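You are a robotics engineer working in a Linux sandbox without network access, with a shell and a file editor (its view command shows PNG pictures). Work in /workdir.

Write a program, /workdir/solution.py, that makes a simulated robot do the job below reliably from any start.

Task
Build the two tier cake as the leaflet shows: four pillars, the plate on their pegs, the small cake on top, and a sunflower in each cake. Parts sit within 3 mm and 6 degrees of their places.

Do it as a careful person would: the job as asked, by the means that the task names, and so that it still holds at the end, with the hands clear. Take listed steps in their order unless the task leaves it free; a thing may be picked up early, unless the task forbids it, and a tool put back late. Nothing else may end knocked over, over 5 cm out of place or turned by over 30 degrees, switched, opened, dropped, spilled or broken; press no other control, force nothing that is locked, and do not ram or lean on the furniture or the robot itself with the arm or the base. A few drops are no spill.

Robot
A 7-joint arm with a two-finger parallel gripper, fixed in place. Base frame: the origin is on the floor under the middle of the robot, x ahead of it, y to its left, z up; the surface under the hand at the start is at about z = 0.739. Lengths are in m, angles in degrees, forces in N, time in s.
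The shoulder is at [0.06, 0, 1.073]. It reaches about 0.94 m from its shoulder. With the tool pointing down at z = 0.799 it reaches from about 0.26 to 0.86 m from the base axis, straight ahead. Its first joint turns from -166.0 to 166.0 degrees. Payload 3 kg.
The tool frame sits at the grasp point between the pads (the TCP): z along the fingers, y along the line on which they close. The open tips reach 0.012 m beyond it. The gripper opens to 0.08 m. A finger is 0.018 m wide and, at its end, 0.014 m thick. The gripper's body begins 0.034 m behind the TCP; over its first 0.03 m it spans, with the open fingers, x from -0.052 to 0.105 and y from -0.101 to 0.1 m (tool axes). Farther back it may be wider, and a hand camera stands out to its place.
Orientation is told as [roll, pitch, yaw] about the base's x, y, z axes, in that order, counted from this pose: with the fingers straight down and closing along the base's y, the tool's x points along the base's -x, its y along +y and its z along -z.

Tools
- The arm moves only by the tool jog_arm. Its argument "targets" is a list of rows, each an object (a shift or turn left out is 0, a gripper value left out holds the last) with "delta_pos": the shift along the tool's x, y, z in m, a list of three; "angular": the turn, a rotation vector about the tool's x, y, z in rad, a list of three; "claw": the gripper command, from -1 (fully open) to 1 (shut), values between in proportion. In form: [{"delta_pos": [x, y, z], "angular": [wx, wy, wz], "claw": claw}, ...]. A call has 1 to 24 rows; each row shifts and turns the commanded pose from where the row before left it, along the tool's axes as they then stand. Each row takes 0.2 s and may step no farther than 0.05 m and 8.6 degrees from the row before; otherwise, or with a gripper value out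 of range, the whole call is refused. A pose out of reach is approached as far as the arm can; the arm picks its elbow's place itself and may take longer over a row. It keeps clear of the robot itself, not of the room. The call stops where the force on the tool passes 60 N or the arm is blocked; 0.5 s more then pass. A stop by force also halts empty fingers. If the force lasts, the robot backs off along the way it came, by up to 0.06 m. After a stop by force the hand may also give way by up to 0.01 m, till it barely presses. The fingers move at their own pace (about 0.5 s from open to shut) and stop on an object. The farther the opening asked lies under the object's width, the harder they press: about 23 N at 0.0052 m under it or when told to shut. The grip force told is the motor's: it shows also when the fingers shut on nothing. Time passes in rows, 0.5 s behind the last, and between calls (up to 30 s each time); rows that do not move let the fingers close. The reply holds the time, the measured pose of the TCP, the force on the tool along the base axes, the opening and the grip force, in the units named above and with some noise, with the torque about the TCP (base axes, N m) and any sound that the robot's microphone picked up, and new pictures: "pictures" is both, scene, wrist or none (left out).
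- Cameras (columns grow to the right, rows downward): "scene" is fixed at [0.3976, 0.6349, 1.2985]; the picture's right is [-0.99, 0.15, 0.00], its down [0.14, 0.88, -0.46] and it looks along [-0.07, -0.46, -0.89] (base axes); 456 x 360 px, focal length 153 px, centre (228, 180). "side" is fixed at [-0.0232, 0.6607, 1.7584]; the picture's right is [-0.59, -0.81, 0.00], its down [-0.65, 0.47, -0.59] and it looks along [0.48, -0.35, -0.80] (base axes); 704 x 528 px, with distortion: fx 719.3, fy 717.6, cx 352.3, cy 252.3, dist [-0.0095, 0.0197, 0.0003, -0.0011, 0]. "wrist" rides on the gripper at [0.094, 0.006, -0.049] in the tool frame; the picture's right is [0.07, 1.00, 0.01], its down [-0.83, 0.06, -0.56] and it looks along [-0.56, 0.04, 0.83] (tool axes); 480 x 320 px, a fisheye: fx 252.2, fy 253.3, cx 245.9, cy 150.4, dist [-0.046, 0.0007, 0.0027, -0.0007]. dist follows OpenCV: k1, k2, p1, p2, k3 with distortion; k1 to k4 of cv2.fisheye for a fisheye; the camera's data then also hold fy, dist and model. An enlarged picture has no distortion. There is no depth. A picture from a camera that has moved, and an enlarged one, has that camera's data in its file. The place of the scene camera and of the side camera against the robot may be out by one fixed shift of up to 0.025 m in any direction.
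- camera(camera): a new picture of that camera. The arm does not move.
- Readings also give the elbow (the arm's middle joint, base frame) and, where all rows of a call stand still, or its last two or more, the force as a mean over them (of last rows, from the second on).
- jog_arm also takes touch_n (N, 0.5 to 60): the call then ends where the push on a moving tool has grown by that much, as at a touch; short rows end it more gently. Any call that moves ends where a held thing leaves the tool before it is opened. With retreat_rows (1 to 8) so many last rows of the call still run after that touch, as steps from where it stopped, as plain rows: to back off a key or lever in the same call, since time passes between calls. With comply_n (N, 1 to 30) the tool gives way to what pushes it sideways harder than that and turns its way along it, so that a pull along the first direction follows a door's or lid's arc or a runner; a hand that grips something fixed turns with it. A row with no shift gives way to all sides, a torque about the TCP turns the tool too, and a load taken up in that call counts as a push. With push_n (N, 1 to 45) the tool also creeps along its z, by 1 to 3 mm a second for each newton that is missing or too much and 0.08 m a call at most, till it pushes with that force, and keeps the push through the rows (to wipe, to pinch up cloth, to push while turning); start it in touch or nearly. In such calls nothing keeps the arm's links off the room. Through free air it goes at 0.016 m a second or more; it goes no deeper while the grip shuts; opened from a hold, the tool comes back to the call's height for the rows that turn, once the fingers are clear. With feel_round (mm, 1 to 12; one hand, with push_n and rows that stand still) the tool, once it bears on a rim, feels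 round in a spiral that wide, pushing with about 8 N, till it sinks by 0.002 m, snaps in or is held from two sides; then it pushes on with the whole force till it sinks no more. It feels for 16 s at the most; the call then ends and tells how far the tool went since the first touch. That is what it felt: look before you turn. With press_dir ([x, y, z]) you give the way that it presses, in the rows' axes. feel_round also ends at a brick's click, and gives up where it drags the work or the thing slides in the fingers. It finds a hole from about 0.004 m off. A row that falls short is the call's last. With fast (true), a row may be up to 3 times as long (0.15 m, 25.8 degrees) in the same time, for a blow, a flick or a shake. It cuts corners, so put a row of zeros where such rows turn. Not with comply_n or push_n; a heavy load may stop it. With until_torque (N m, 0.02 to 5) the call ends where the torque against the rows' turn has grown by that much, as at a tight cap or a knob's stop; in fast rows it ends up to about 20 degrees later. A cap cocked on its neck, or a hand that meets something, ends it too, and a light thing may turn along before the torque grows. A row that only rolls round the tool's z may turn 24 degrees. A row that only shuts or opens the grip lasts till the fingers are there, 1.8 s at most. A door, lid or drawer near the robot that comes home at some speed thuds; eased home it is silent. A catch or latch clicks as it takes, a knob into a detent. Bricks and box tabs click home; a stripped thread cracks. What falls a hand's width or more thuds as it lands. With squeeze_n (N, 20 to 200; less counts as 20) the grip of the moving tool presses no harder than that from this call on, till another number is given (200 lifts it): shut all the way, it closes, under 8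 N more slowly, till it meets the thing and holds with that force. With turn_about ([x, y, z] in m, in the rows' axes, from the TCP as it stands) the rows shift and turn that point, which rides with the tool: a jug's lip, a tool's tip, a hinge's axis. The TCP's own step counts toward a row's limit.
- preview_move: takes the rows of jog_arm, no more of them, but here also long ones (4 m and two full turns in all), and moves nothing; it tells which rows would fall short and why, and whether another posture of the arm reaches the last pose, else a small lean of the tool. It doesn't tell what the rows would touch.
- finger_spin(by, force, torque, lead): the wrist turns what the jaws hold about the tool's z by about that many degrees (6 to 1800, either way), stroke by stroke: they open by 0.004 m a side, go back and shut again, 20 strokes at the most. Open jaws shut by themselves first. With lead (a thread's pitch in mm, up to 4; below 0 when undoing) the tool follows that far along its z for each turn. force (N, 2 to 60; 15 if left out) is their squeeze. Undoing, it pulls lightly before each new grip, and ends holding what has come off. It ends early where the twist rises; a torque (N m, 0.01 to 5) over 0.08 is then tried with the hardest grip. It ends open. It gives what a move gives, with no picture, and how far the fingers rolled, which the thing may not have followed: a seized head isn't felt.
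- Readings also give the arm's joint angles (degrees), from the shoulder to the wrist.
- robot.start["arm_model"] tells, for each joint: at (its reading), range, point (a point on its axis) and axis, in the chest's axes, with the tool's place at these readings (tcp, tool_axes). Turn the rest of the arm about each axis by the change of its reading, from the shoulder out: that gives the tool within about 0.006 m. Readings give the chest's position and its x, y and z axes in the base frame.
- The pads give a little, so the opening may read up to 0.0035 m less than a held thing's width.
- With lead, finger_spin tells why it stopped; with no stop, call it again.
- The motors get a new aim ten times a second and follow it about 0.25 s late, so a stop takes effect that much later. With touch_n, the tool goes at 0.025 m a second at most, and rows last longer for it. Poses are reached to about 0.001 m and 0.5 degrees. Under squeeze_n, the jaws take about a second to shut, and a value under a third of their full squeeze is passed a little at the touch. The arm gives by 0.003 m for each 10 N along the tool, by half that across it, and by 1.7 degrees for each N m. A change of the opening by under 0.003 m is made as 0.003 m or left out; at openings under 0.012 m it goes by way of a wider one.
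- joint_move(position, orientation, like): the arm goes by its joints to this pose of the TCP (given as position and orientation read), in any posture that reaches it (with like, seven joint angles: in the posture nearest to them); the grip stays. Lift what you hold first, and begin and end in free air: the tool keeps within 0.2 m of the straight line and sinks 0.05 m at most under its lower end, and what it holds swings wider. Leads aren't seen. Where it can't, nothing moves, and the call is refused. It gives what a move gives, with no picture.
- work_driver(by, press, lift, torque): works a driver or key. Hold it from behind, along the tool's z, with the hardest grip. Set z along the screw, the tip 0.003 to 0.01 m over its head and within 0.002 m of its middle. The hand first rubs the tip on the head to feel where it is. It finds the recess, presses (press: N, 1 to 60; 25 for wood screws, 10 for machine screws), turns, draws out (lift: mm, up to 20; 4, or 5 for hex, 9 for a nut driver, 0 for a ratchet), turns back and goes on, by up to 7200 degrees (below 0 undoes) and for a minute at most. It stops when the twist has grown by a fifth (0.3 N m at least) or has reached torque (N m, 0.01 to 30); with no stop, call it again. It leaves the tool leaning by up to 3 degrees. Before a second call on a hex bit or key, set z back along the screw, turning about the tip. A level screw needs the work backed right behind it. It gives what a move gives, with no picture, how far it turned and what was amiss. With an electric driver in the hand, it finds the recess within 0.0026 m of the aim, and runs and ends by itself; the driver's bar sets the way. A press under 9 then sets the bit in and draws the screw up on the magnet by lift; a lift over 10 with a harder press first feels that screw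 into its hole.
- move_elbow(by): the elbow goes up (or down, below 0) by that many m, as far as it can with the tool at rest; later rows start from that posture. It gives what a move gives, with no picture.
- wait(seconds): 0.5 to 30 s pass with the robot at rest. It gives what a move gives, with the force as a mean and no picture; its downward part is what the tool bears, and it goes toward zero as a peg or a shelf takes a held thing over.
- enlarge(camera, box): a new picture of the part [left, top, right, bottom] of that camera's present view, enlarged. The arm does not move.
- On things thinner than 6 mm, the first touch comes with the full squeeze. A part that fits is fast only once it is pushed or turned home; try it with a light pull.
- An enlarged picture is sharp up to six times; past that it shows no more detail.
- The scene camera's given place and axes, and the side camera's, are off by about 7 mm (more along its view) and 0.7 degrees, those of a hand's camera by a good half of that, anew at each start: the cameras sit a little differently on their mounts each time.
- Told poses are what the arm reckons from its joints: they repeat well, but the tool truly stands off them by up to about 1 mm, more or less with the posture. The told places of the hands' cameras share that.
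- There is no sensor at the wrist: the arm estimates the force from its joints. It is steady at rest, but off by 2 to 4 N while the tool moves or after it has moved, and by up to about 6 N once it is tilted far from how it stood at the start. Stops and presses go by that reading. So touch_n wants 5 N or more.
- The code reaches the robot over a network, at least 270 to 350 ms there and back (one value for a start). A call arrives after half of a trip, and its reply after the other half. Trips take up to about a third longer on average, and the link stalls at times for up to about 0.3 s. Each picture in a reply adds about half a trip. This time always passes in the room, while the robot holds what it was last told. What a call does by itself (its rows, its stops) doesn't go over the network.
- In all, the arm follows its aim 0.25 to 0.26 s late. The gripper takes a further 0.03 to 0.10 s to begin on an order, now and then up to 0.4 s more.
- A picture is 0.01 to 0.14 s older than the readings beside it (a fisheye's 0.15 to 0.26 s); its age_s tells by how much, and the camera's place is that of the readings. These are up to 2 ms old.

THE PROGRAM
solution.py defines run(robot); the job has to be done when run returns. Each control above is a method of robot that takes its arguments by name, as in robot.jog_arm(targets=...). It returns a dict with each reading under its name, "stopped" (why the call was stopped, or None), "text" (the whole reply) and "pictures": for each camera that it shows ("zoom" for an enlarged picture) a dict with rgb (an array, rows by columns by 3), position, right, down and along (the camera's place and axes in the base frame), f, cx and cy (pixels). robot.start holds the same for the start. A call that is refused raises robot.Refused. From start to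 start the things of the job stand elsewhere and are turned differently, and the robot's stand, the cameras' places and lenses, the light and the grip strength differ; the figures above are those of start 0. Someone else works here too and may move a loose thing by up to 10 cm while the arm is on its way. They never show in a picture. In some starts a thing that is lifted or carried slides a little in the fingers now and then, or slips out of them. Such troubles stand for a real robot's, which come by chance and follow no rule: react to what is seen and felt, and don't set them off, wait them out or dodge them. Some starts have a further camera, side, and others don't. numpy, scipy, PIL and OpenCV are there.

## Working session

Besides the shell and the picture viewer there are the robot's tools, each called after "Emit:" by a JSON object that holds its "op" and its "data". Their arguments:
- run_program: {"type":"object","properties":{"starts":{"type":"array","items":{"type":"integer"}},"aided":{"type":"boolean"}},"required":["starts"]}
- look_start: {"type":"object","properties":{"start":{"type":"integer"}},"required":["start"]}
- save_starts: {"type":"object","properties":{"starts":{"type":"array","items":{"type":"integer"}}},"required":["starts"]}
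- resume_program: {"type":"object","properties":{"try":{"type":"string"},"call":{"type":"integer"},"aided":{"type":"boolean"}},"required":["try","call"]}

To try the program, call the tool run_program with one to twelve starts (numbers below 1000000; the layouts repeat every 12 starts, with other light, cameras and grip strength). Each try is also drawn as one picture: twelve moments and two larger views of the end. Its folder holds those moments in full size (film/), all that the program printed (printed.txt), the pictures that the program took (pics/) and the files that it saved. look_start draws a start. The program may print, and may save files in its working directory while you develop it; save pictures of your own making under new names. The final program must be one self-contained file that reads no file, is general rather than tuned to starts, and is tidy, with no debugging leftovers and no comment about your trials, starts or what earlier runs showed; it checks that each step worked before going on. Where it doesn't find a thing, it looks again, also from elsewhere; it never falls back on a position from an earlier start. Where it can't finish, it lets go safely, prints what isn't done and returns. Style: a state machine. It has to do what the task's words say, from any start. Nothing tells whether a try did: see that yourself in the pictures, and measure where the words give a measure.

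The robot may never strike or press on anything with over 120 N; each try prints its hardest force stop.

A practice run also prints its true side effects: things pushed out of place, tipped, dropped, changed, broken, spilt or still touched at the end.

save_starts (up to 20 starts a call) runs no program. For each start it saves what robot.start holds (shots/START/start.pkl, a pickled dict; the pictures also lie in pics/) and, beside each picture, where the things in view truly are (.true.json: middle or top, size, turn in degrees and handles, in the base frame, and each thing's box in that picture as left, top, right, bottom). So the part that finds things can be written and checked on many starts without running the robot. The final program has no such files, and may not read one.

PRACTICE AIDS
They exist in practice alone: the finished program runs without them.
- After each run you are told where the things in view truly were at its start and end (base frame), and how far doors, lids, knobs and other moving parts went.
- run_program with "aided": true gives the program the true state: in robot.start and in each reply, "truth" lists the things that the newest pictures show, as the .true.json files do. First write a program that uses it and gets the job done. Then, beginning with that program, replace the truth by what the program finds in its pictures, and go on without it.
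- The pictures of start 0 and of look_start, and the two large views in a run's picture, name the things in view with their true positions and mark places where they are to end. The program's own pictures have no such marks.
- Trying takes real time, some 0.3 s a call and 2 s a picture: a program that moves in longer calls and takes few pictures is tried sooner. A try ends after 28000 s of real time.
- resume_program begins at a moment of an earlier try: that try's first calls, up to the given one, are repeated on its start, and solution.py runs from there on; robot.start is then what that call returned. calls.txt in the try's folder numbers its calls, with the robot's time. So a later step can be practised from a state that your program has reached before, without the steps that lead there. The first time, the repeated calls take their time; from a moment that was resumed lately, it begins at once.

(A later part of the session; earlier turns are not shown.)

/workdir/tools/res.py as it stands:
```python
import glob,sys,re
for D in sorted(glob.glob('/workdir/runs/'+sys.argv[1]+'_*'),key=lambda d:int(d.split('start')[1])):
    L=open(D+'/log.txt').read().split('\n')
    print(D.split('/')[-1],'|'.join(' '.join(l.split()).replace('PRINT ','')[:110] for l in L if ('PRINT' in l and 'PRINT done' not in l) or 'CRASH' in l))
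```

Emit:
{"op": "run_program", "data": {"starts": [69,73,76,78,80,74,81,83,84,85,86,87], "aided": true}}

```text
start 69: the program ran to its end; ended at 1206 s after 644 calls; force stops 0; side effects: tc flower0 was dropped, not set down; picture: runs/040_start69/film.png
truly, at the start (base frame, m): large lemon ring cake middle [0.595, 0.14, 0.784], turned -98.0 degrees; white cake pillar middle [0.393, 0.366, 0.79], turned -67.0 degrees; white cake pillar middle [0.443, 0.359, 0.79], turned -132.0 degrees; white cake pillar middle [0.494, 0.351, 0.79], turned 30.0 degrees; white cake pillar middle [0.544, 0.344, 0.79], turned -17.0 degrees; sunflower pick middle [0.376, 0.477, 0.762], turned -104.0 degrees; white separator plate middle [0.636, -0.138, 0.755], turned -81.0 degrees; red velvet top tier middle [0.446, -0.283, 0.794], turned -56.0 degrees; sunflower pick middle [0.695, 0.58, 0.762], turned -8.0 degrees; pillar block middle [0.468, 0.355, 0.756], turned -98.0 degrees
truly, at the end (base frame, m): large lemon ring cake middle [0.595, 0.14, 0.784], turned -98.0 degrees; white cake pillar middle [0.395, 0.369, 0.79], turned -66.0 degrees; white cake pillar middle [0.445, 0.363, 0.79], turned -130.0 degrees; white cake pillar middle [0.495, 0.356, 0.79], turned 31.0 degrees; white cake pillar middle [0.546, 0.35, 0.79], turned -16.0 degrees; sunflower pick middle [0.513, 0.284, 0.771], turned 142.0 degrees; white separator plate middle [0.636, -0.138, 0.755], turned -81.0 degrees; red velvet top tier middle [0.446, -0.283, 0.794], turned -56.0 degrees; sunflower pick middle [0.695, 0.58, 0.762], turned -8.0 degrees; pillar block middle [0.471, 0.36, 0.756], turned -97.0 degrees

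start 73: the program ran to its end; ended at 964 s after 548 calls; force stops 0; side effects: none; picture: runs/040_start73/film.png
truly, at the start (base frame, m): large lemon ring cake middle [0.258, 0.486, 0.792], turned -120.0 degrees; white cake pillar middle [0.016, 0.559, 0.799], turned 161.0 degrees; white cake pillar middle [0.043, 0.603, 0.799], turned -120.0 degrees; white cake pillar middle [0.071, 0.647, 0.799], turned 130.0 degrees; white cake pillar middle [0.098, 0.691, 0.799], turned 61.0 degrees; sunflower pick middle [-0.081, 0.785, 0.771], turned 35.0 degrees; white separator plate middle [0.593, 0.377, 0.764], turned -36.0 degrees; red velvet top tier middle [0.416, 0.163, 0.801], turned 147.0 degrees; sunflower pick middle [0.218, 0.854, 0.771], turned 47.0 degrees; pillar block middle [0.057, 0.625, 0.764], turned -32.0 degrees; flower block middle [0.022, 0.752, 0.764], turned -30.0 degrees
truly, at the end (base frame, m): large lemon ring cake middle [0.258, 0.486, 0.792], turned -120.0 degrees; white cake pillar middle [0.242, 0.546, 0.855], turned 147.0 degrees; white cake pillar middle [0.198, 0.47, 0.855], turned -135.0 degrees; white cake pillar middle [0.318, 0.502, 0.855], turned 102.0 degrees; white cake pillar middle [0.274, 0.426, 0.855], turned 31.0 degrees; sunflower pick middle [0.258, 0.486, 0.832], turned 46.0 degrees; white separator plate middle [0.258, 0.486, 0.915], turned -30.0 degrees; red velvet top tier middle [0.258, 0.488, 0.931], turned 176.0 degrees; sunflower pick middle [0.259, 0.486, 0.951], turned 39.0 degrees

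start 76: the program ran to its end; ended at 1960 s after 1097 calls; force stops 0; side effects: none; picture: runs/040_start76/film.png
truly, at the start (base frame, m): large lemon ring cake middle [0.342, 0.462, 0.779], turned -9.0 degrees; white cake pillar middle [0.063, 0.554, 0.786], turned -100.0 degrees; white cake pillar middle [0.102, 0.587, 0.786], turned -93.0 degrees; white cake pillar middle [0.142, 0.62, 0.786], turned -42.0 degrees; white cake pillar middle [0.181, 0.653, 0.786], turned 56.0 degrees; sunflower pick middle [-0.078, 0.668, 0.757], turned 119.0 degrees; white separator plate middle [0.629, 0.292, 0.75], turned -54.0 degrees; red velvet top tier middle [0.505, 0.143, 0.788], turned -23.0 degrees; sunflower pick middle [0.095, 0.822, 0.757], turned 95.0 degrees; pillar block middle [0.122, 0.603, 0.751], turned -50.0 degrees; flower block middle [0.101, 0.717, 0.76], turned 130.0 degrees
truly, at the end (base frame, m): large lemon ring cake middle [0.342, 0.459, 0.779], turned -10.0 degrees; white cake pillar middle [0.393, 0.495, 0.842], turned -140.0 degrees; white cake pillar middle [0.307, 0.51, 0.842], turned -118.0 degrees; white cake pillar middle [0.246, 0.57, 0.742], turned -52.0 degrees; white cake pillar middle [0.378, 0.409, 0.842], turned 32.0 degrees; sunflower pick middle [0.343, 0.46, 0.818], turned 73.0 degrees; white separator plate middle [0.629, 0.292, 0.75], turned -54.0 degrees; red velvet top tier middle [0.505, 0.143, 0.788], turned -23.0 degrees; sunflower pick middle [0.095, 0.822, 0.757], turned 95.0 degrees

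start 78: the program ran to its end; ended at 762 s after 446 calls; force stops 0; side effects: none; picture: runs/040_start78/film.png
truly, at the start (base frame, m): large lemon ring cake middle [0.436, 0.236, 0.782], turned -172.0 degrees; white cake pillar middle [0.415, 0.485, 0.789], turned -175.0 degrees; white cake pillar middle [0.467, 0.491, 0.789], turned 3.0 degrees; white cake pillar middle [0.519, 0.497, 0.789], turned 46.0 degrees; white cake pillar middle [0.571, 0.502, 0.789], turned 15.0 degrees; sunflower pick middle [0.4, 0.672, 0.76], turned 160.0 degrees; white separator plate middle [0.549, -0.029, 0.753], turned 33.0 degrees; red velvet top tier middle [0.396, -0.114, 0.792], turned 161.0 degrees; sunflower pick middle [0.595, 0.67, 0.754], turned -124.0 degrees; round riser middle [0.382, -0.126, 0.749], turned -103.0 degrees
truly, at the end (base frame, m): large lemon ring cake middle [0.436, 0.236, 0.782], turned -172.0 degrees; white cake pillar middle [0.474, 0.286, 0.846], turned 164.0 degrees; white cake pillar middle [0.385, 0.273, 0.846], turned -5.0 degrees; white cake pillar middle [0.486, 0.198, 0.846], turned 24.0 degrees; white cake pillar middle [0.398, 0.185, 0.846], turned -7.0 degrees; sunflower pick middle [0.436, 0.236, 0.822], turned 140.0 degrees; white separator plate middle [0.436, 0.236, 0.907], turned -82.0 degrees; red velvet top tier middle [0.437, 0.235, 0.923], turned -155.0 degrees; sunflower pick middle [0.436, 0.236, 0.944], turned 87.0 degrees

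start 80: the program ran to its end; ended at 766 s after 458 calls; force stops 0; side effects: none; picture: runs/040_start80/film.png
truly, at the start (base frame, m): large lemon ring cake middle [0.514, 0.272, 0.792], turned -135.0 degrees; white cake pillar middle [0.294, 0.403, 0.799], turned -131.0 degrees; white cake pillar middle [0.333, 0.436, 0.799], turned 141.0 degrees; white cake pillar middle [0.373, 0.469, 0.799], turned 125.0 degrees; white cake pillar middle [0.412, 0.502, 0.799], turned 166.0 degrees; sunflower pick middle [0.171, 0.545, 0.775], turned 42.0 degrees; white separator plate middle [0.792, 0.125, 0.764], turned -57.0 degrees; red velvet top tier middle [0.598, 0.046, 0.802], turned 180.0 degrees; sunflower pick middle [0.494, 0.665, 0.771], turned -103.0 degrees; flower block middle [0.197, 0.519, 0.764], turned -19.0 degrees; pillar block middle [0.353, 0.453, 0.764], turned -50.0 degrees
truly, at the end (base frame, m): large lemon ring cake middle [0.514, 0.272, 0.792], turned -135.0 degrees; white cake pillar middle [0.576, 0.272, 0.855], turned -161.0 degrees; white cake pillar middle [0.515, 0.334, 0.855], turned 109.0 degrees; white cake pillar middle [0.514, 0.21, 0.855], turned 94.0 degrees; white cake pillar middle [0.453, 0.272, 0.855], turned 137.0 degrees; sunflower pick middle [0.514, 0.273, 0.832], turned -13.0 degrees; white separator plate middle [0.515, 0.272, 0.916], turned -45.0 degrees; red velvet top tier middle [0.514, 0.272, 0.931], turned -139.0 degrees; sunflower pick middle [0.515, 0.272, 0.952], turned -103.0 degrees

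start 74: the program ran to its end; ended at 1048 s after 616 calls; force stops 0; side effects: none; picture: runs/040_start74/film.png
truly, at the start (base frame, m): large lemon ring cake middle [0.326, 0.396, 0.785], turned -67.0 degrees; white cake pillar middle [0.163, 0.547, 0.792], turned 34.0 degrees; white cake pillar middle [0.21, 0.573, 0.792], turned -147.0 degrees; white cake pillar middle [0.256, 0.6, 0.792], turned -168.0 degrees; white cake pillar middle [0.303, 0.626, 0.792], turned 162.0 degrees; sunflower pick middle [-0.034, 0.696, 0.762], turned 100.0 degrees; white separator plate middle [0.664, 0.132, 0.755], turned -113.0 degrees; red velvet top tier middle [0.47, 0.007, 0.793], turned -146.0 degrees; sunflower pick middle [0.07, 0.779, 0.762], turned 13.0 degrees; pillar block middle [0.233, 0.587, 0.755], turned -60.0 degrees; flower block middle [0.095, 0.652, 0.755], turned -52.0 degrees
truly, at the end (base frame, m): large lemon ring cake middle [0.326, 0.396, 0.785], turned -67.0 degrees; white cake pillar middle [0.35, 0.456, 0.85], turned 11.0 degrees; white cake pillar middle [0.267, 0.42, 0.85], turned -154.0 degrees; white cake pillar middle [0.386, 0.372, 0.85], turned 169.0 degrees; white cake pillar middle [0.303, 0.336, 0.85], turned 139.0 degrees; sunflower pick middle [0.326, 0.397, 0.825], turned -11.0 degrees; white separator plate middle [0.326, 0.396, 0.913], turned -67.0 degrees; red velvet top tier middle [0.328, 0.395, 0.929], turned -101.0 degrees; sunflower pick middle [0.326, 0.396, 0.95], turned -23.0 degrees

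start 81: the program ran to its end; ended at 923 s after 536 calls; force stops 0; side effects: none; picture: runs/040_start81/film.png
truly, at the start (base frame, m): large lemon ring cake middle [0.595, 0.14, 0.784], turned -98.0 degrees; white cake pillar middle [0.393, 0.366, 0.79], turned -67.0 degrees; white cake pillar middle [0.443, 0.359, 0.79], turned -132.0 degrees; white cake pillar middle [0.494, 0.351, 0.79], turned 30.0 degrees; white cake pillar middle [0.544, 0.344, 0.79], turned -17.0 degrees; sunflower pick middle [0.376, 0.477, 0.762], turned -104.0 degrees; white separator plate middle [0.636, -0.138, 0.755], turned -81.0 degrees; red velvet top tier middle [0.446, -0.283, 0.794], turned -56.0 degrees; sunflower pick middle [0.695, 0.58, 0.762], turned -8.0 degrees; pillar block middle [0.468, 0.355, 0.756], turned -98.0 degrees
truly, at the end (base frame, m): large lemon ring cake middle [0.594, 0.141, 0.784], turned -98.0 degrees; white cake pillar middle [0.643, 0.178, 0.846], turned -90.0 degrees; white cake pillar middle [0.557, 0.189, 0.846], turned -154.0 degrees; white cake pillar middle [0.631, 0.092, 0.846], turned -7.0 degrees; white cake pillar middle [0.545, 0.104, 0.846], turned -40.0 degrees; sunflower pick middle [0.594, 0.141, 0.823], turned -139.0 degrees; white separator plate middle [0.594, 0.141, 0.906], turned -8.0 degrees; red velvet top tier middle [0.595, 0.14, 0.922], turned 16.0 degrees; sunflower pick middle [0.594, 0.142, 0.941], turned 154.0 degrees

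start 83: the program ran to its end; ended at 996 s after 587 calls; force stops 0; side effects: none; picture: runs/040_start83/film.png
truly, at the start (base frame, m): large lemon ring cake middle [0.525, 0.382, 0.791], turned 50.0 degrees; white cake pillar middle [0.334, 0.538, 0.798], turned -14.0 degrees; white cake pillar middle [0.372, 0.577, 0.798], turned 149.0 degrees; white cake pillar middle [0.41, 0.616, 0.798], turned 171.0 degrees; white cake pillar middle [0.448, 0.655, 0.798], turned -81.0 degrees; sunflower pick middle [0.19, 0.596, 0.773], turned 93.0 degrees; white separator plate middle [0.808, 0.196, 0.761], turned -56.0 degrees; red velvet top tier middle [0.682, 0.059, 0.799], turned -51.0 degrees; sunflower pick middle [0.363, 0.776, 0.768], turned 156.0 degrees; pillar block middle [0.391, 0.597, 0.761], turned -44.0 degrees; flower block middle [0.226, 0.589, 0.761], turned -30.0 degrees
truly, at the end (base frame, m): large lemon ring cake middle [0.525, 0.382, 0.791], turned 50.0 degrees; white cake pillar middle [0.59, 0.387, 0.858], turned -40.0 degrees; white cake pillar middle [0.519, 0.447, 0.858], turned 168.0 degrees; white cake pillar middle [0.531, 0.316, 0.858], turned 172.0 degrees; white cake pillar middle [0.459, 0.376, 0.858], turned -89.0 degrees; sunflower pick middle [0.526, 0.382, 0.833], turned 55.0 degrees; white separator plate middle [0.525, 0.381, 0.921], turned -40.0 degrees; red velvet top tier middle [0.523, 0.382, 0.938], turned 17.0 degrees; sunflower pick middle [0.525, 0.381, 0.959], turned 51.0 degrees

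start 84: the program ran to its end; ended at 870 s after 519 calls; force stops 0; side effects: none; picture: runs/040_start84/film.png
truly, at the start (base frame, m): large lemon ring cake middle [0.454, 0.202, 0.789], turned -96.0 degrees; white cake pillar middle [0.306, 0.417, 0.796], turned 109.0 degrees; white cake pillar middle [0.358, 0.433, 0.796], turned -37.0 degrees; white cake pillar middle [0.41, 0.448, 0.796], turned -4.0 degrees; white cake pillar middle [0.462, 0.464, 0.796], turned 155.0 degrees; sunflower pick middle [0.585, 0.542, 0.766], turned 171.0 degrees; white separator plate middle [0.575, -0.087, 0.759], turned -82.0 degrees; red velvet top tier middle [0.386, -0.138, 0.797], turned 104.0 degrees; sunflower pick middle [0.571, 0.72, 0.766], turned -130.0 degrees; pillar block middle [0.384, 0.441, 0.759], turned -73.0 degrees; flower block middle [0.447, 0.612, 0.759], turned -89.0 degrees
truly, at the end (base frame, m): large lemon ring cake middle [0.454, 0.202, 0.789], turned -96.0 degrees; white cake pillar middle [0.504, 0.243, 0.855], turned 69.0 degrees; white cake pillar middle [0.413, 0.253, 0.855], turned -73.0 degrees; white cake pillar middle [0.495, 0.151, 0.855], turned 50.0 degrees; white cake pillar middle [0.403, 0.161, 0.855], turned 133.0 degrees; sunflower pick middle [0.454, 0.202, 0.83], turned 128.0 degrees; white separator plate middle [0.454, 0.202, 0.919], turned -96.0 degrees; red velvet top tier middle [0.454, 0.203, 0.935], turned 135.0 degrees; sunflower pick middle [0.454, 0.202, 0.957], turned -80.0 degrees

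start 85: the program ran to its end; ended at 1226 s after 734 calls; force stops 0; side effects: none; picture: runs/040_start85/film.png
truly, at the start (base frame, m): large lemon ring cake middle [0.258, 0.486, 0.792], turned -120.0 degrees; white cake pillar middle [0.016, 0.559, 0.799], turned 161.0 degrees; white cake pillar middle [0.043, 0.603, 0.799], turned -120.0 degrees; white cake pillar middle [0.071, 0.647, 0.799], turned 130.0 degrees; white cake pillar middle [0.098, 0.691, 0.799], turned 61.0 degrees; sunflower pick middle [-0.081, 0.785, 0.771], turned 35.0 degrees; white separator plate middle [0.593, 0.377, 0.764], turned -36.0 degrees; red velvet top tier middle [0.416, 0.163, 0.801], turned 147.0 degrees; sunflower pick middle [0.218, 0.854, 0.771], turned 47.0 degrees; pillar block middle [0.057, 0.625, 0.764], turned -32.0 degrees; flower block middle [0.022, 0.752, 0.764], turned -30.0 degrees
truly, at the end (base frame, m): large lemon ring cake middle [0.259, 0.486, 0.792], turned -120.0 degrees; white cake pillar middle [0.242, 0.546, 0.855], turned 146.0 degrees; white cake pillar middle [0.199, 0.47, 0.855], turned -150.0 degrees; white cake pillar middle [0.319, 0.502, 0.855], turned 100.0 degrees; white cake pillar middle [0.274, 0.427, 0.855], turned 30.0 degrees; sunflower pick middle [0.259, 0.487, 0.832], turned 45.0 degrees; white separator plate middle [0.259, 0.486, 0.915], turned -30.0 degrees; red velvet top tier middle [0.259, 0.488, 0.931], turned 175.0 degrees; sunflower pick middle [0.259, 0.487, 0.951], turned 38.0 degrees

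start 86: the program ran to its end; ended at 902 s after 530 calls; force stops 0; side effects: none; picture: runs/040_start86/film.png
truly, at the start (base frame, m): large lemon ring cake middle [0.326, 0.396, 0.785], turned -67.0 degrees; white cake pillar middle [0.163, 0.547, 0.792], turned 34.0 degrees; white cake pillar middle [0.21, 0.573, 0.792], turned -147.0 degrees; white cake pillar middle [0.256, 0.6, 0.792], turned -168.0 degrees; white cake pillar middle [0.303, 0.626, 0.792], turned 162.0 degrees; sunflower pick middle [-0.034, 0.696, 0.762], turned 100.0 degrees; white separator plate middle [0.664, 0.132, 0.755], turned -113.0 degrees; red velvet top tier middle [0.47, 0.007, 0.793], turned -146.0 degrees; sunflower pick middle [0.07, 0.779, 0.762], turned 13.0 degrees; pillar block middle [0.233, 0.587, 0.755], turned -60.0 degrees; leaflet middle [0.716, 0.464, 0.867], turned -51.0 degrees
truly, at the end (base frame, m): large lemon ring cake middle [0.326, 0.396, 0.785], turned -67.0 degrees; white cake pillar middle [0.35, 0.456, 0.85], turned 10.0 degrees; white cake pillar middle [0.266, 0.42, 0.85], turned -153.0 degrees; white cake pillar middle [0.386, 0.372, 0.85], turned 170.0 degrees; white cake pillar middle [0.302, 0.336, 0.85], turned 140.0 degrees; sunflower pick middle [0.326, 0.396, 0.825], turned 61.0 degrees; white separator plate middle [0.326, 0.396, 0.913], turned -67.0 degrees; red velvet top tier middle [0.327, 0.397, 0.929], turned -72.0 degrees; sunflower pick middle [0.326, 0.397, 0.95], turned -35.0 degrees

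start 87: the program ran to its end; ended at 868 s after 500 calls; force stops 0; side effects: none; picture: runs/040_start87/film.png
truly, at the start (base frame, m): large lemon ring cake middle [0.509, 0.147, 0.794], turned -76.0 degrees; white cake pillar middle [0.459, 0.395, 0.801], turned 86.0 degrees; white cake pillar middle [0.512, 0.399, 0.801], turned 40.0 degrees; white cake pillar middle [0.564, 0.404, 0.801], turned -35.0 degrees; white cake pillar middle [0.617, 0.408, 0.801], turned -79.0 degrees; sunflower pick middle [0.422, 0.501, 0.772], turned 175.0 degrees; white separator plate middle [0.621, -0.211, 0.765], turned 88.0 degrees; red velvet top tier middle [0.422, -0.186, 0.804], turned 169.0 degrees; sunflower pick middle [0.691, 0.61, 0.772], turned -104.0 degrees
truly, at the end (base frame, m): large lemon ring cake middle [0.509, 0.147, 0.794], turned -76.0 degrees; white cake pillar middle [0.542, 0.202, 0.859], turned 70.0 degrees; white cake pillar middle [0.454, 0.18, 0.859], turned 18.0 degrees; white cake pillar middle [0.564, 0.114, 0.859], turned -63.0 degrees; white cake pillar middle [0.477, 0.092, 0.859], turned -92.0 degrees; sunflower pick middle [0.51, 0.147, 0.835], turned -122.0 degrees; white separator plate middle [0.509, 0.147, 0.921], turned 104.0 degrees; red velvet top tier middle [0.51, 0.145, 0.938], turned -146.0 degrees; sunflower pick middle [0.51, 0.147, 0.958], turned 48.0 degrees
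```

```bash
cd /workdir && python tools/res.py 040
```

```text
040_start69 178.5 carry: the arm was stopped: stopped in row 15: the held thing left the tool; the commanded pose is now t|302.1 pick: the arm was stopped: stopped in row 24: the force on the tool changed by as much as was asked; the|427.0 pick: the arm was stopped: stopped in row 24: the force on the tool changed by as much as was asked; the|554.4 pick: the arm was stopped: stopped in row 24: the force on the tool changed by as much as was asked; the|680.0 pick: the arm was stopped: stopped in row 24: the force on the tool changed by as much as was asked; the|807.4 pick: the arm was stopped: stopped in row 24: the force on the tool changed by as much as was asked; the|932.9 pick: the arm was stopped: stopped in row 24: the force on the tool changed by as much as was asked; the|1066.0 pick: the arm was stopped: stopped in row 23: the force on the tool changed by as much as was asked; th|1197.5 pick: the arm was stopped: stopped in row 23: the force on the tool changed by as much as was asked; th|1206.0 not done: sunflower in the large cake, far pillar, left pillar, right pillar, near pillar, plate on the
040_start73 808.1 verify: the sunflower does not sit in its place|963.5 the cake is built
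040_start74 170.9 carry: the arm was stopped: stopped in row 7: the held thing left the tool; the commanded pose is now th|312.0 carry: the sunflower is not in the hand as it was|1047.5 the cake is built
040_start76 442.3 insert: the pillar is not in the hand as it was|447.0 carry: the pillar is not in the hand as it was|663.6 pick: the arm was stopped: stopped in row 11: the force on the tool changed by as much as was asked; the|768.1 pick: the arm was stopped: stopped in row 11: the force on the tool changed by as much as was asked; the|875.1 pick: the arm was stopped: stopped in row 11: the force on the tool changed by as much as was asked; the|983.5 pick: the arm was stopped: stopped in row 12: the force on the tool changed by as much as was asked; the|1187.7 pick: the arm was stopped: stopped in row 11: the force on the tool changed by as much as was asked; th|1374.5 find: no pillar is in sight|1561.5 find: no pillar is in sight|1757.1 find: no pillar is in sight|1949.7 find: no pillar is in sight|1960.3 not done: near pillar, plate on the pillars, small cake on the plate, sunflower in the small cake
040_start78 762.1 the cake is built
040_start80 765.8 the cake is built
040_start81 558.0 carry: the plate is not in the hand as it was|562.8 carry: the plate is not in the hand as it was|923.0 the cake is built
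040_start83 612.2 pick: the arm was stopped: stopped in row 8: the held thing left the tool; the commanded pose is now the|810.0 carry: the arm was stopped: stopped in row 10: the held thing left the tool; the commanded pose is now t|996.0 the cake is built
040_start84 318.4 carry: the pillar is not in the hand as it was|701.6 pick: the fingers did not meet the sunflower|869.8 the cake is built
040_start85 198.6 insert: the sunflower is not in the hand as it was|277.1 the top of the large cake does not show as it should|688.4 carry: the plate is not in the hand as it was|693.2 carry: the plate is not in the hand as it was|1084.8 verify: the sunflower does not sit in its place|1225.5 the cake is built
040_start86 720.4 carry: the arm was stopped: stopped in row 5: the held thing left the tool; the commanded pose is now th|901.6 the cake is built
040_start87 547.0 pick: the plate is no longer where it was|868.2 the cake is built
```

```bash
cd /workdir && tools/lg 040_start69 "STATE pick" "STATE sweep" | cut -c1-230 | head -70
```

```text
 145.9 STATE pick sunflower in the large cake call 86
 149.8 #88 3 {'squeeze_n': 20} [0.4216 0.3327 1.0469] [-0.1 0.3 42.6] F [0.5 1.1 0.1] gap 0.045 0.1 |0.045 0.0
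 153.8 #90 9 [0.3765 0.4783 0.8614] [0.1 0.2 56.3] F [0.9 0.1 0.6] gap 0.045 0.0 |0.045 0.0
 155.2 fit5 pick q 0.99 p [375.81 477.7 737.11] tilt [-0.17 0.14] hd 26.6 17.1:0.94/85 40.25:0.96/132 38.85:0.96/132 moved [-0.07 0.39 0. ]
 161.3 #93 24 t9 [0.3764 0.4789 0.7906] [0.1 0.1 56.7] F [1.0 0.9 4.9] gap 0.045 0.2
 163.0 #94 4 [0.3761 0.4775 0.7904] [0.2 0.1 56.8] F [0.6 1.3 4.6] gap 0.0454 0.3
 165.5 #95 3 {'squeeze_n': 20} [0.3756 0.4771 0.789] [0.1 0.1 56.8] F [1.2 1.1 2.3] gap 0.0288 5.9 |0.0288 5.6
 169.5 #97 9 [0.3761 0.4769 0.8393] [0.1 0.1 56.7] F [-0.6 0.1 0.5] gap 0.0288 5.8
 169.5 true sunflower pick [0.376 0.477 0.813] yaw -104.0 tilt 0 [0.787 0.838]
 169.5 STATE carry sunflower in the large cake call 97 |0.0284 6.7
 170.8 held [-0.98 -0.12 51.84] axis [ 0.18 -0.43] tcp in part [-0.99 0.04 53.29] err 0.14 fit7 sq 0.105 q 0.94 1/6
 175.8 #101 24 [0.5142 0.3302 0.9259] [0.0 0.2 39.3] F [0.4 1.1 1.7] gap 0.0281 0.1 LEFT r15
 175.8 true white cake pillar [0.493 0.352 0.791] yaw 30.0 tilt 1 [0.743 0.838]
 175.8 true sunflower pick [0.513 0.319 0.811] yaw 124.0 tilt 147 [0.762 0.859] |0.0281 0.1
 177.2 true sunflower pick [0.512 0.282 0.772] yaw 146.0 tilt 149 [0.722 0.823] |0.0281 0.2
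 178.5 PRINT carry: the arm was stopped: LEFT r15
 178.5 STATE recover sunflower in the large cake call 103 |0.0281 0.0 |0.0281 0.1
 182.8 #106 3 {'squeeze_n': 20} [0.5143 0.3302 0.9258] [-0.1 0.2 39.4] F [0.3 1.5 1.6] gap 0.0454 0.1 |0.0454 0.1
 186.8 #108 9 [0.5148 0.3308 0.9959] [-0.1 0.2 39.4] F [0.3 0.1 0.1] gap 0.0454 0.1
 186.8 STATE sweep sunflower in the large cake call 108
```

```bash
cd /workdir && tools/lg 040_start76 "STATE pick right" "STATE sweep" | cut -c1-230 | head -70; grep -n "PRINT\|SPOTS pillar" runs/040_start76/log.txt | cut -c1-200
```

```text
 355.6 STATE pick right pillar call 212
 358.1 #214 3 {'squeeze_n': 20} [0.0112 0.5447 1.0429] [0.1 -0.1 94.9] F [0.1 -1.0 0.8] gap 0.0336 0.0 |0.0336 0.0
 361.9 #216 8 [0.1412 0.6195 0.8962] [0.1 0.1 75.0] F [1.1 -0.2 1.6] gap 0.0336 0.1 |0.0336 0.1
 363.2 fit55 pick q 0.88 p [140.95 620.01 738.39] tilt [0.04 0.07] hd 0.0 3:0.88/120 moved [0.2 0.44 0. ]
 369.3 #219 24 t9 [0.1404 0.6199 0.8269] [0.0 0.0 75.1] F [-0.1 -0.3 1.4] gap 0.0336 0.1
 370.9 #220 4 [0.1416 0.6197 0.8252] [0.0 0.0 75.1] F [-0.4 -1.1 0.1] gap 0.0336 0.1
 373.1 #221 3 {'squeeze_n': 20} [0.1416 0.6197 0.8253] [0.0 0.0 75.1] F [-0.5 -1.1 0.2] gap 0.0186 17.7 |0.0186 17.8
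 376.9 #223 9 [0.141 0.6193 0.8757] [0.0 0.1 75.1] F [-0.3 -0.3 -0.9] gap 0.0186 18.2
 376.9 true white cake pillar [0.141 0.619 0.836] yaw -42.0 tilt 0 [0.788 0.884]
 376.9 STATE carry right pillar call 223 |0.0186 17.7
 378.2 fit56 check_grip q 0.88 p [140.42 620.87 788.51] tilt [1. 0.33] hd 0.0 3:0.88/113 moved [ 0.41 0.64 -0.44]
 378.2 held [-0.85 0.48 87.35] axis [ 0.79 -0.45] tcp in part [-0.11 0.4 89.38] err 0.16 fit56 sq 0.000 q 0.88 0/1
 384.7 #227 24 [0.3789 0.4136 0.9897] [-0.5 0.7 50.8] F [-0.9 -0.2 0.4] gap 0.0186 18.5
 384.7 true white cake pillar [0.379 0.413 0.95] yaw -67.0 tilt 1 [0.902 0.998]
 386.3 #228 4 [0.3783 0.4137 0.9567] [-0.5 0.7 50.9] F [1.0 -0.2 0.0] gap 0.0186 17.6
 386.3 true white cake pillar [0.378 0.413 0.917] yaw -67.0 tilt 1 [0.869 0.965] |0.0186 18.0
 387.6 fit57 locate_cake q 0.84 p [342.15 463.05 825.83] tilt [ 0. -0.] hd 35.8 17.1:0.94/84 40.25:0.70/132 38.85:0.86/132 3:0.78/261 10.1:0.74/52 5:0.94/72 moved [0.09 0 |0.0186 17.5
 389.5 fit58 check_grip q 0.72 p [379.33 414.34 869.17] tilt [ 0.6 -1.02] hd -24.2 3:0.72/111 moved [ 0.89 0.56 -0.46]
 389.5 held [-1.85 0.14 87.8 ] axis [ 1.71 -0.05] tcp in part [ 0.27 0.75 89.85] err 0.27 fit58 sq 0.000 q 0.72 0/1
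 389.5 STATE insert right pillar call 232
 391.5 #233 4 [0.3783 0.4137 0.9263] [0.0 1.9 50.5] F [0.1 -0.3 -0.6] gap 0.0186 17.7
 391.5 true white cake pillar [0.377 0.413 0.886] yaw -67.0 tilt 2 [0.838 0.935] |0.0186 17.7
 392.8 fit59 check_grip q 0.64 p [379.99 416.19 838.85] tilt [ 1.85 -1.47] hd -24.5 3:0.64/109 moved [2.29 2.58 0.28]
 392.8 held [-5.28 0.02 87.42] axis [ 4.08 -0.05] tcp in part [ 0.19 0.96 89.6 ] err 0.32 fit59 sq 0.000 q 0.64 0/1
 395.3 #236 6 t9 [0.3786 0.4138 0.9159] [0.0 3.9 50.5] F [1.0 -1.5 0.5] gap 0.0186 17.7
 395.3 true white cake pillar [0.377 0.412 0.876] yaw -67.0 tilt 4 [0.828 0.925]
 396.9 #237 4 [0.3786 0.4136 0.9156] [0.0 3.9 50.5] F [0.0 -1.0 0.4] gap 0.0186 17.2
 400.8 #238 24 t7 [0.379 0.4139 0.9057] [-0.1 4.5 50.5] F [-0.4 -0.4 1.4] gap 0.0186 17.6 TOUCH r15
 400.8 true large lemon ring cake [0.343 0.463 0.778] yaw -9.0 tilt 0 [0.731 0.825]
 400.8 true white cake pillar [0.392 0.499 0.84] yaw -140.0 tilt 0 [0.792 0.888]
 400.8 true white cake pillar [0.307 0.513 0.84] yaw -117.0 tilt 0 [0.792 0.888]
 400.8 true white cake pillar [0.375 0.408 0.87] yaw -66.0 tilt 11 [0.82 0.919]
 400.8 true sunflower pick [0.343 0.463 0.816] yaw 73.0 tilt 0 [0.791 0.842] |0.0186 18.0
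 402.1 fit60 check_grip q 0.56 p [373.59 406.2 818.7 ] tilt [-4.98 3.72] hd -24.5 3:0.56/112 moved [-4.9 -7. 0.29]
 402.1 held [ 3.23 -0.65 87.77] axis [-1.87 0.23] tcp in part [-0.19 0.43 89.87] err 0.40 fit60 sq 0.000 q 0.56 0/1
 404.6 #241 6 t9 [0.3792 0.4132 0.9159] [0.5 -1.9 51.1] F [1.2 -0.4 1.1] gap 0.0186 18.0
 404.6 true white cake pillar [0.377 0.41 0.879] yaw -66.0 tilt 5 [0.831 0.928]
 406.1 #242 4 [0.3802 0.4132 0.9155] [0.5 -1.9 51.1] F [-0.1 -0.8 -0.2] gap 0.0186 17.3
 409.9 #243 24 t7 [0.3801 0.4138 0.905] [0.0 -1.9 50.6] F [0.6 -0.5 3.6] gap 0.0188 19.2 TOUCH r15
 409.9 true white cake pillar [0.376 0.407 0.869] yaw -66.0 tilt 11 [0.82 0.918] |0.0188 18.5
 411.2 fit61 check_grip q 0.50 p [381.59 409.86 813.07] tilt [-1.14 -2.12] hd -24.5 3:0.50/118 moved [ 0.99 -3.57 -4.29]
 411.2 held [ 5.51 -3.68 91.98] axis [-1.51 2.43] tcp in part [ 1.04 2.99 94.3 ] err 0.44 fit61 sq 0.000 q 0.50 0/1
 414.1 #246 8 t9 [0.3808 0.4162 0.9198] [2.2 -1.5 50.9] F [-0.6 -0.9 1.0] gap 0.0188 18.4
 414.1 true white cake pillar [0.374 0.409 0.884] yaw -65.0 tilt 14 [0.835 0.934]
 415.7 #247 4 [0.3809 0.4174 0.9206] [2.2 -1.5 50.9] F [-0.7 0.1 0.3] gap 0.0188 18.6
 417.3 #248 4 [0.3809 0.4174 0.921] [2.2 -1.5 50.9] F [-0.8 -0.8 1.3] gap 0.0186 18.6
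 418.9 #249 4 [0.3806 0.417 0.9197] [2.2 -1.5 50.9] F [0.8 -0.9 0.3] gap 0.0186 18.8
 424.6 #250 24 t7 [0.3821 0.4169 0.9019] [2.7 -1.3 50.9] F [-0.2 -1.5 0.0] gap 0.0194 20.0 TOUCH r24
 424.6 true white cake pillar [0.371 0.402 0.87] yaw -62.0 tilt 28 [0.822 0.918] |0.0194 20.3
 425.9 fit62 check_grip q 0.41 p [387.33 420.7 813.02] tilt [ 4.62 -3.09] hd -23.9 3:0.41/113 moved [7.99 6.29 3.27]
 425.9 held [-4.49 -5.76 88.86] axis [4.08 2.22] tcp in part [-1.77 2.45 91.18] err 0.42 fit62 sq 0.000 q 0.41 0/1
 429.0 #253 9 t9 [0.3765 0.4168 0.9171] [2.3 4.0 50.4] F [-0.1 -0.8 1.5] gap 0.0191 20.5
 429.0 true white cake pillar [0.363 0.4 0.887] yaw -62.0 tilt 33 [0.84 0.934]
 430.6 #254 4 [0.3765 0.4177 0.9178] [2.3 3.9 50.4] F [-0.2 0.1 0.0] gap 0.0191 19.8
 432.2 #255 4 [0.3762 0.4172 0.9177] [2.3 3.9 50.4] F [-0.3 -0.2 0.7] gap 0.0191 20.5
 437.8 #256 24 t7 [0.3761 0.418 0.8935] [2.3 3.9 50.4] F [1.1 -0.9 0.8] gap 0.0191 19.7
 437.8 true white cake pillar [0.363 0.401 0.863] yaw -62.0 tilt 33 [0.816 0.911]
 441.0 #257 12 t7 [0.3758 0.4186 0.8823] [2.3 4.1 50.4] F [-0.2 -0.8 0.3] gap 0.0188 18.9
 441.0 true white cake pillar [0.361 0.397 0.856] yaw -58.0 tilt 42 [0.811 0.9] |0.0188 19.1
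 442.3 fit63 check_grip q 0.31 p [376.65 408.19 794.08] tilt [-5.89 0.12] hd -24.3 3:0.31/117 moved [-0.18 -8.38 0.94]
 442.3 PRINT insert: the pillar is not in the hand as it was
 442.3 STATE recover right pillar call 259
 445.7 #260 11 [0.3754 0.4184 0.9213] [2.3 3.9 50.4] F [0.4 -1.6 -0.6] gap 0.0188 19.4
 445.7 true white cake pillar [0.36 0.397 0.895] yaw -58.0 tilt 42 [0.85 0.939]
 445.7 STATE carry right pillar call 260 |0.0188 19.1
 447.0 fit64 check_grip q 0.34 p [375.34 420.2 834.53] tilt [2.37 1.61] hd -24.3 3:0.34/110 moved [-0.87 4.18 2.49]
 447.0 PRINT carry: the pillar is not in the hand as it was
 447.0 STATE recover right pillar call 262
 450.5 #263 11 [0.3765 0.4183 0.9611] [2.1 4.4 50.4] F [-1.8 -2.0 0.0] gap 0.0188 18.6
62: 119.5   SPOTS pillar [[63, 555, 740], [102, 588, 740], [141, 621, 740], [180, 654, 740]]
120: 207.3 PRINT done: sunflower in the large cake
179: 279.2 PRINT done: far pillar
235: 347.1 PRINT done: left pillar
314: 442.3 PRINT insert: the pillar is not in the hand as it was
321: 447.0 PRINT carry: the pillar is not in the hand as it was
372: 535.3   SPOTS pillar [[142, 618, 737], [180, 654, 740], [216, 543, 682], [252, 579, 682], [381, 624, 682], [465, 573, 682]]
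444: 630.9 PRINT done: right pillar
471: 663.6 PRINT pick: the arm was stopped: stopped in row 11: the force on the tool changed by as much as was asked; the commanded pose now lies on the row's line, as far along as the tool got
511: 734.6   SPOTS pillar [[258, 588, 682], [225, 549, 682], [372, 624, 682]]
531: 768.1 PRINT pick: the arm was stopped: stopped in row 11: the force on the tool changed by as much as was asked; the commanded pose now lies on the row's line, as far along as the tool got
571: 839.3   SPOTS pillar [[252, 579, 682], [381, 621, 682], [216, 543, 682], [468, 573, 682]]
590: 875.1 PRINT pick: the arm was stopped: stopped in row 11: the force on the tool changed by as much as was asked; the commanded pose now lies on the row's line, as far along as the tool got
629: 947.7   SPOTS pillar [[255, 582, 682], [471, -849, 682], [438, -810, 682], [219, 546, 682]]
650: 983.5 PRINT pick: the arm was stopped: stopped in row 12: the force on the tool changed by as much as was asked; the commanded pose now lies on the row's line, as far along as the tool got
690:1056.8   SPOTS pillar [[351, -714, 740], [306, -669, 740], [408, -714, 740], [480, -783, 740], [384, -744, 740], [258, -687, 682], [225, -648, 682], [258, 585, 682], [192, -609, 682]]
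773:1187.7 PRINT pick: the arm was stopped: stopped in row 11: the force on the tool changed by as much as was asked; the commanded pose now lies on the row's line, as far along as the tool got
814:1263.4   SPOTS pillar [[159, -555, 740], [342, -687, 740], [327, -723, 740], [282, -678, 740], [201, -555, 740], [234, -675, 682], [105, -564, 682], [36, -495, 682], [366, -783, 682]]
893:1374.5 PRINT find: no pillar is in sight
934:1451.5   SPOTS pillar [[138, -555, 740], [75, -495, 740], [195, -690, 740], [177, -597, 740], [111, -636, 740], [15, -495, 682], [90, -558, 682], [201, -666, 682], [129, -768, 682]]
1013:1561.5 PRINT find: no pillar is in sight
1055:1645.9   SPOTS pillar [[39, -468, 740], [117, -729, 740], [114, -651, 740], [246, -840, 740], [132, -690, 740], [39, -531, 682], [129, -615, 682], [141, -801, 682], [195, -675, 682]]
1134:1757.1 PRINT find: no pillar is in sight
1175:1837.0   SPOTS pillar [[-12, -492, 740], [15, -687, 740], [18, -462, 740], [117, -738, 740], [12, -600, 740], [18, -531, 682], [57, -573, 682], [96, -606, 682], [393, -876, 682]]
1254:1949.7 PRINT find: no pillar is in sight
1260:1960.3 PRINT not done: near pillar, plate on the pillars, small cake on the plate, sunflower in the small cake
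```

View /workdir/runs/040_start76/film.png

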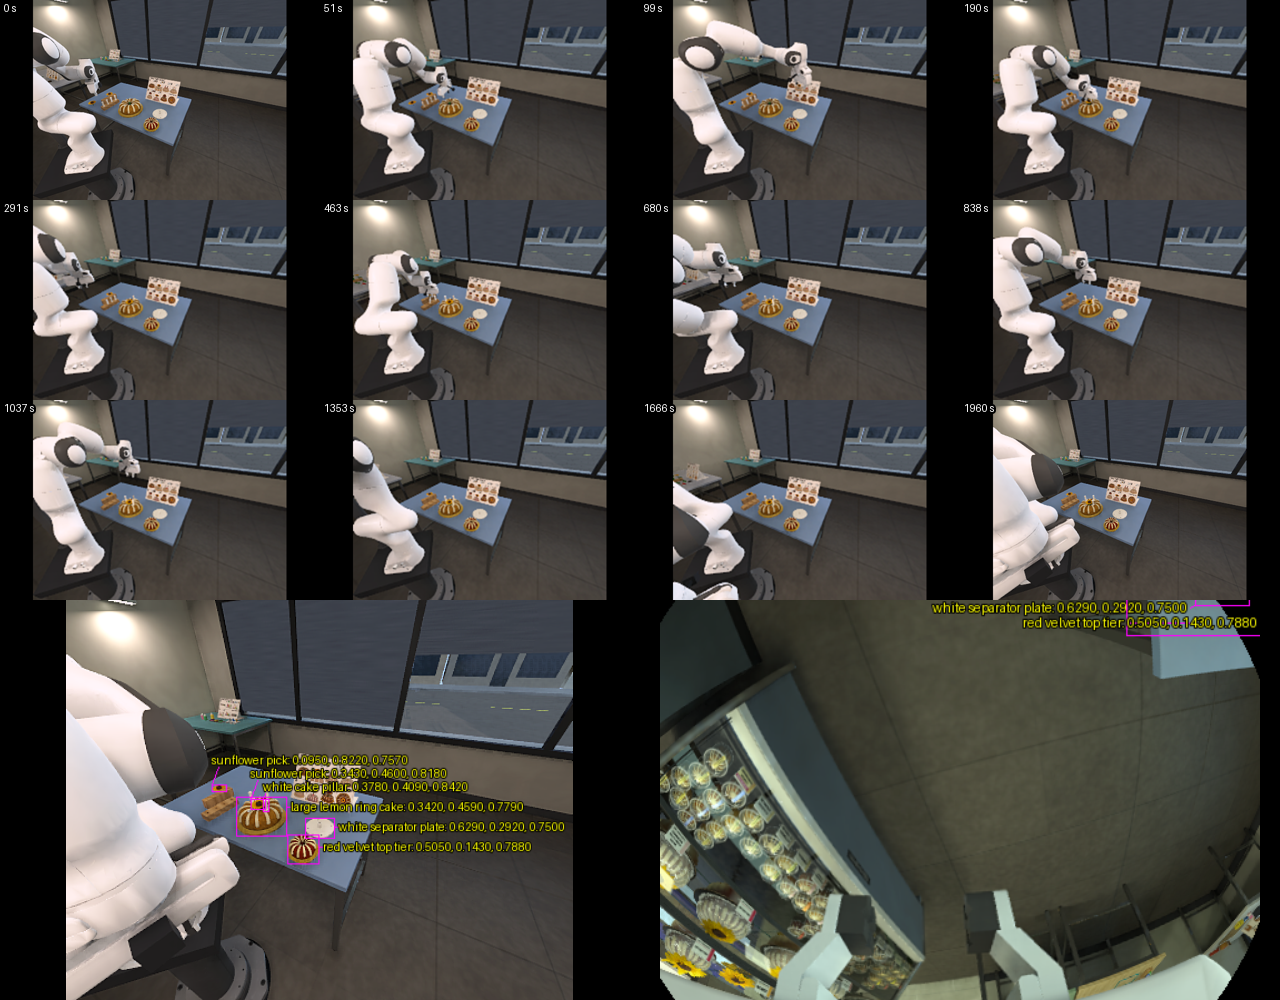

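```bash
cd /workdir && cat tools/show.py dev/replay.py dev/cache.py dev/fc.py && python tools/show.py 040_start76:55,56,58,59,60,61
```

```text
# show.py run:fit,fit,... run:fit ...  -> /tmp/a.png
import sys; sys.path.insert(0,'/workdir/dev'); exec(open('/workdir/dev/lib.py').read())
from replay import *
ims=[]
for a in sys.argv[1:]:
    D,ns=a.split(':'); ns=[int(n) for n in ns.split(',')]
    def on(n,who,F,args,k):
        if n in ns:
            for v in args[3]: im=draw(v,F.traces); cv2.putText(im,f'{D} {n} {who} {F.quality:.2f}',(5,20),0,.6,(0,255,0),2); ims.append(im)
        if n>=max(ns): raise StopIteration
    replay('/workdir/runs/'+D,on)
n=min(4,len(ims)) if len(ims)!=6 else 3; sheet(ims,n,min(720,1520//n))
"""replay(folder, onfit, code=None): runs a try's program again on its recorded replies"""
import pickle, glob, cv2, sys, types, numpy as np
class Tape:
    offline_tape=True
    class Refused(Exception): pass
    def __init__(s,D):
        s.t=pickle.load(open(D+'/tape.pkl','rb')); s.i=0; s.start=s.t[0][2]
        s.files=[f for f in sorted(glob.glob(D+'/pics/*.png'),key=lambda f:int(f.split('/')[-1].split('_')[0])) if '/000_' not in f]; s.k=0; s.last=s.start
    def __getattr__(s,n):
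        def call(**k):
            pic=n in('camera','enlarge')
            if s.i+1>=len(s.t): raise StopIteration
            if not pic and s.t[s.i+1][0]!=n: return s.last if n!='preview_move' else {'text':''}
            s.i+=1
            while pic and s.t[s.i][0] not in('camera','enlarge'):
                s.i+=1
                if s.i>=len(s.t): raise StopIteration
            r=s.t[s.i][2]
            if 'position' in r: s.last=r
            r=dict(r,pictures={a:dict(p) for a,p in r['pictures'].items()})
            for p in r['pictures'].values(): p['rgb']=cv2.imread(s.files[s.k])[...,::-1]; s.k+=1
            return r
        return call
def current(): return ''.join(open(f).read() for f in sorted(glob.glob('/workdir/src/*.py')))+open('/workdir/dev/hooks.py').read()
def module(code):
    m=types.ModuleType('sol'); sys.modules['sol']=m; exec(compile(code,'sol','exec'),m.__dict__); return m
def replay(D,onfit=None,code=None,prep=None):
    m=module(code or open(D+'/solution.py').read())
    if onfit: m._ONFIT.append(onfit)
    if prep: prep(m)
    m.run(Tape(D)); return m
# cache.py run ... : keeps the arguments of a run's fits
import sys; sys.path.insert(0,'/workdir/dev')
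from replay import *
for D in sys.argv[1:]:
    m=module(open(f'/workdir/runs/{D}/solution.py').read()); T=Tape(f'/workdir/runs/{D}'); out=[]; J=[]
    _look=m.Eye.look
    def look(s,*a,**k):
        v=_look(s,*a,**k); v.src=(T.files[T.k-1],list(T.t[T.i][2]['pictures'].values())[0],T.t[T.i][2].get('truth')); return v
    m.Eye.look=look; m._START=lambda r:(J.append(m.Job(r)),J[0])[1]
    P=lambda p:p and (p.p,p.R)
    def on(n,who,F,a,k):
        j=J[0]
        if (who=='check_grip' or a[3][0].squash) and out and out[-1]['views'][0][0][0]==a[3][0].src[0]: return
        out.append(dict(n=n,who=who,step=m.STEPS.index(j.step),scale=a[1],guess=P(a[2][0]),found=P(F.pose),q=F.quality,gap=j.arm.gap,squeeze=j.arm.squeeze,cake=P(j.cake),t=m._CLK[0],
            built={m.STEPS.index(s):P(p) for s,p in j.built.items()},views=[(v.src,P(v.pose),P(v.tool)) for v in a[3]]))
        if j.troubles>5: raise StopIteration
    m._ONFIT.append(on); m.run(T); pickle.dump(out,open(f'/workdir/runs/{D}/fits.pkl','wb'))
import sys; exec(open('/workdir/dev/lib.py').read())
NAME={'sunflower':'sunflower pick','pillar':'white cake pillar','plate':'white separator plate','small cake':'red velvet top tier'}
class Rec:
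    def __init__(s,run,d):
        s.__dict__.update(d); s.run=run; s.kind=STEPS[s.step].kind
        for k in('guess','found','cake'): setattr(s,k,d[k] and Pose(*d[k]))
    def load(s):
        V=[]
        for (f,p,truth),pose,tool in s.views:
            v=View(dict(p,rgb=cv2.imread(f)[...,::-1]),Pose(),Pose()); v.pose=Pose(*pose); v.tool=Pose(*tool)
            for h in finger_hulls(s.gap): v.screen(v.tool.outward(h))
            V.append(v)
        return V
    def truth(s,pose=None):
        c=(pose or s.found).outward(UP*s.kind.height*s.scale/2)
        L=[t for t in s.views[-1][0][2] or [] if t['name']==NAME[s.kind.name]]
        if not L: return None
        t=min(L,key=lambda t:norm(c-t['centre'])); return dict(t,err=(c-t['centre'])*1e3)
def recs(pat,who,kind):
    for f in sorted(glob.glob(f'/workdir/runs/{pat}/fits.pkl')):
        for d in pickle.load(open(f,'rb')):
            if d['who']==who and STEPS[d['step']].kind.name==kind: yield Rec(f.split('/')[-2],d)
```

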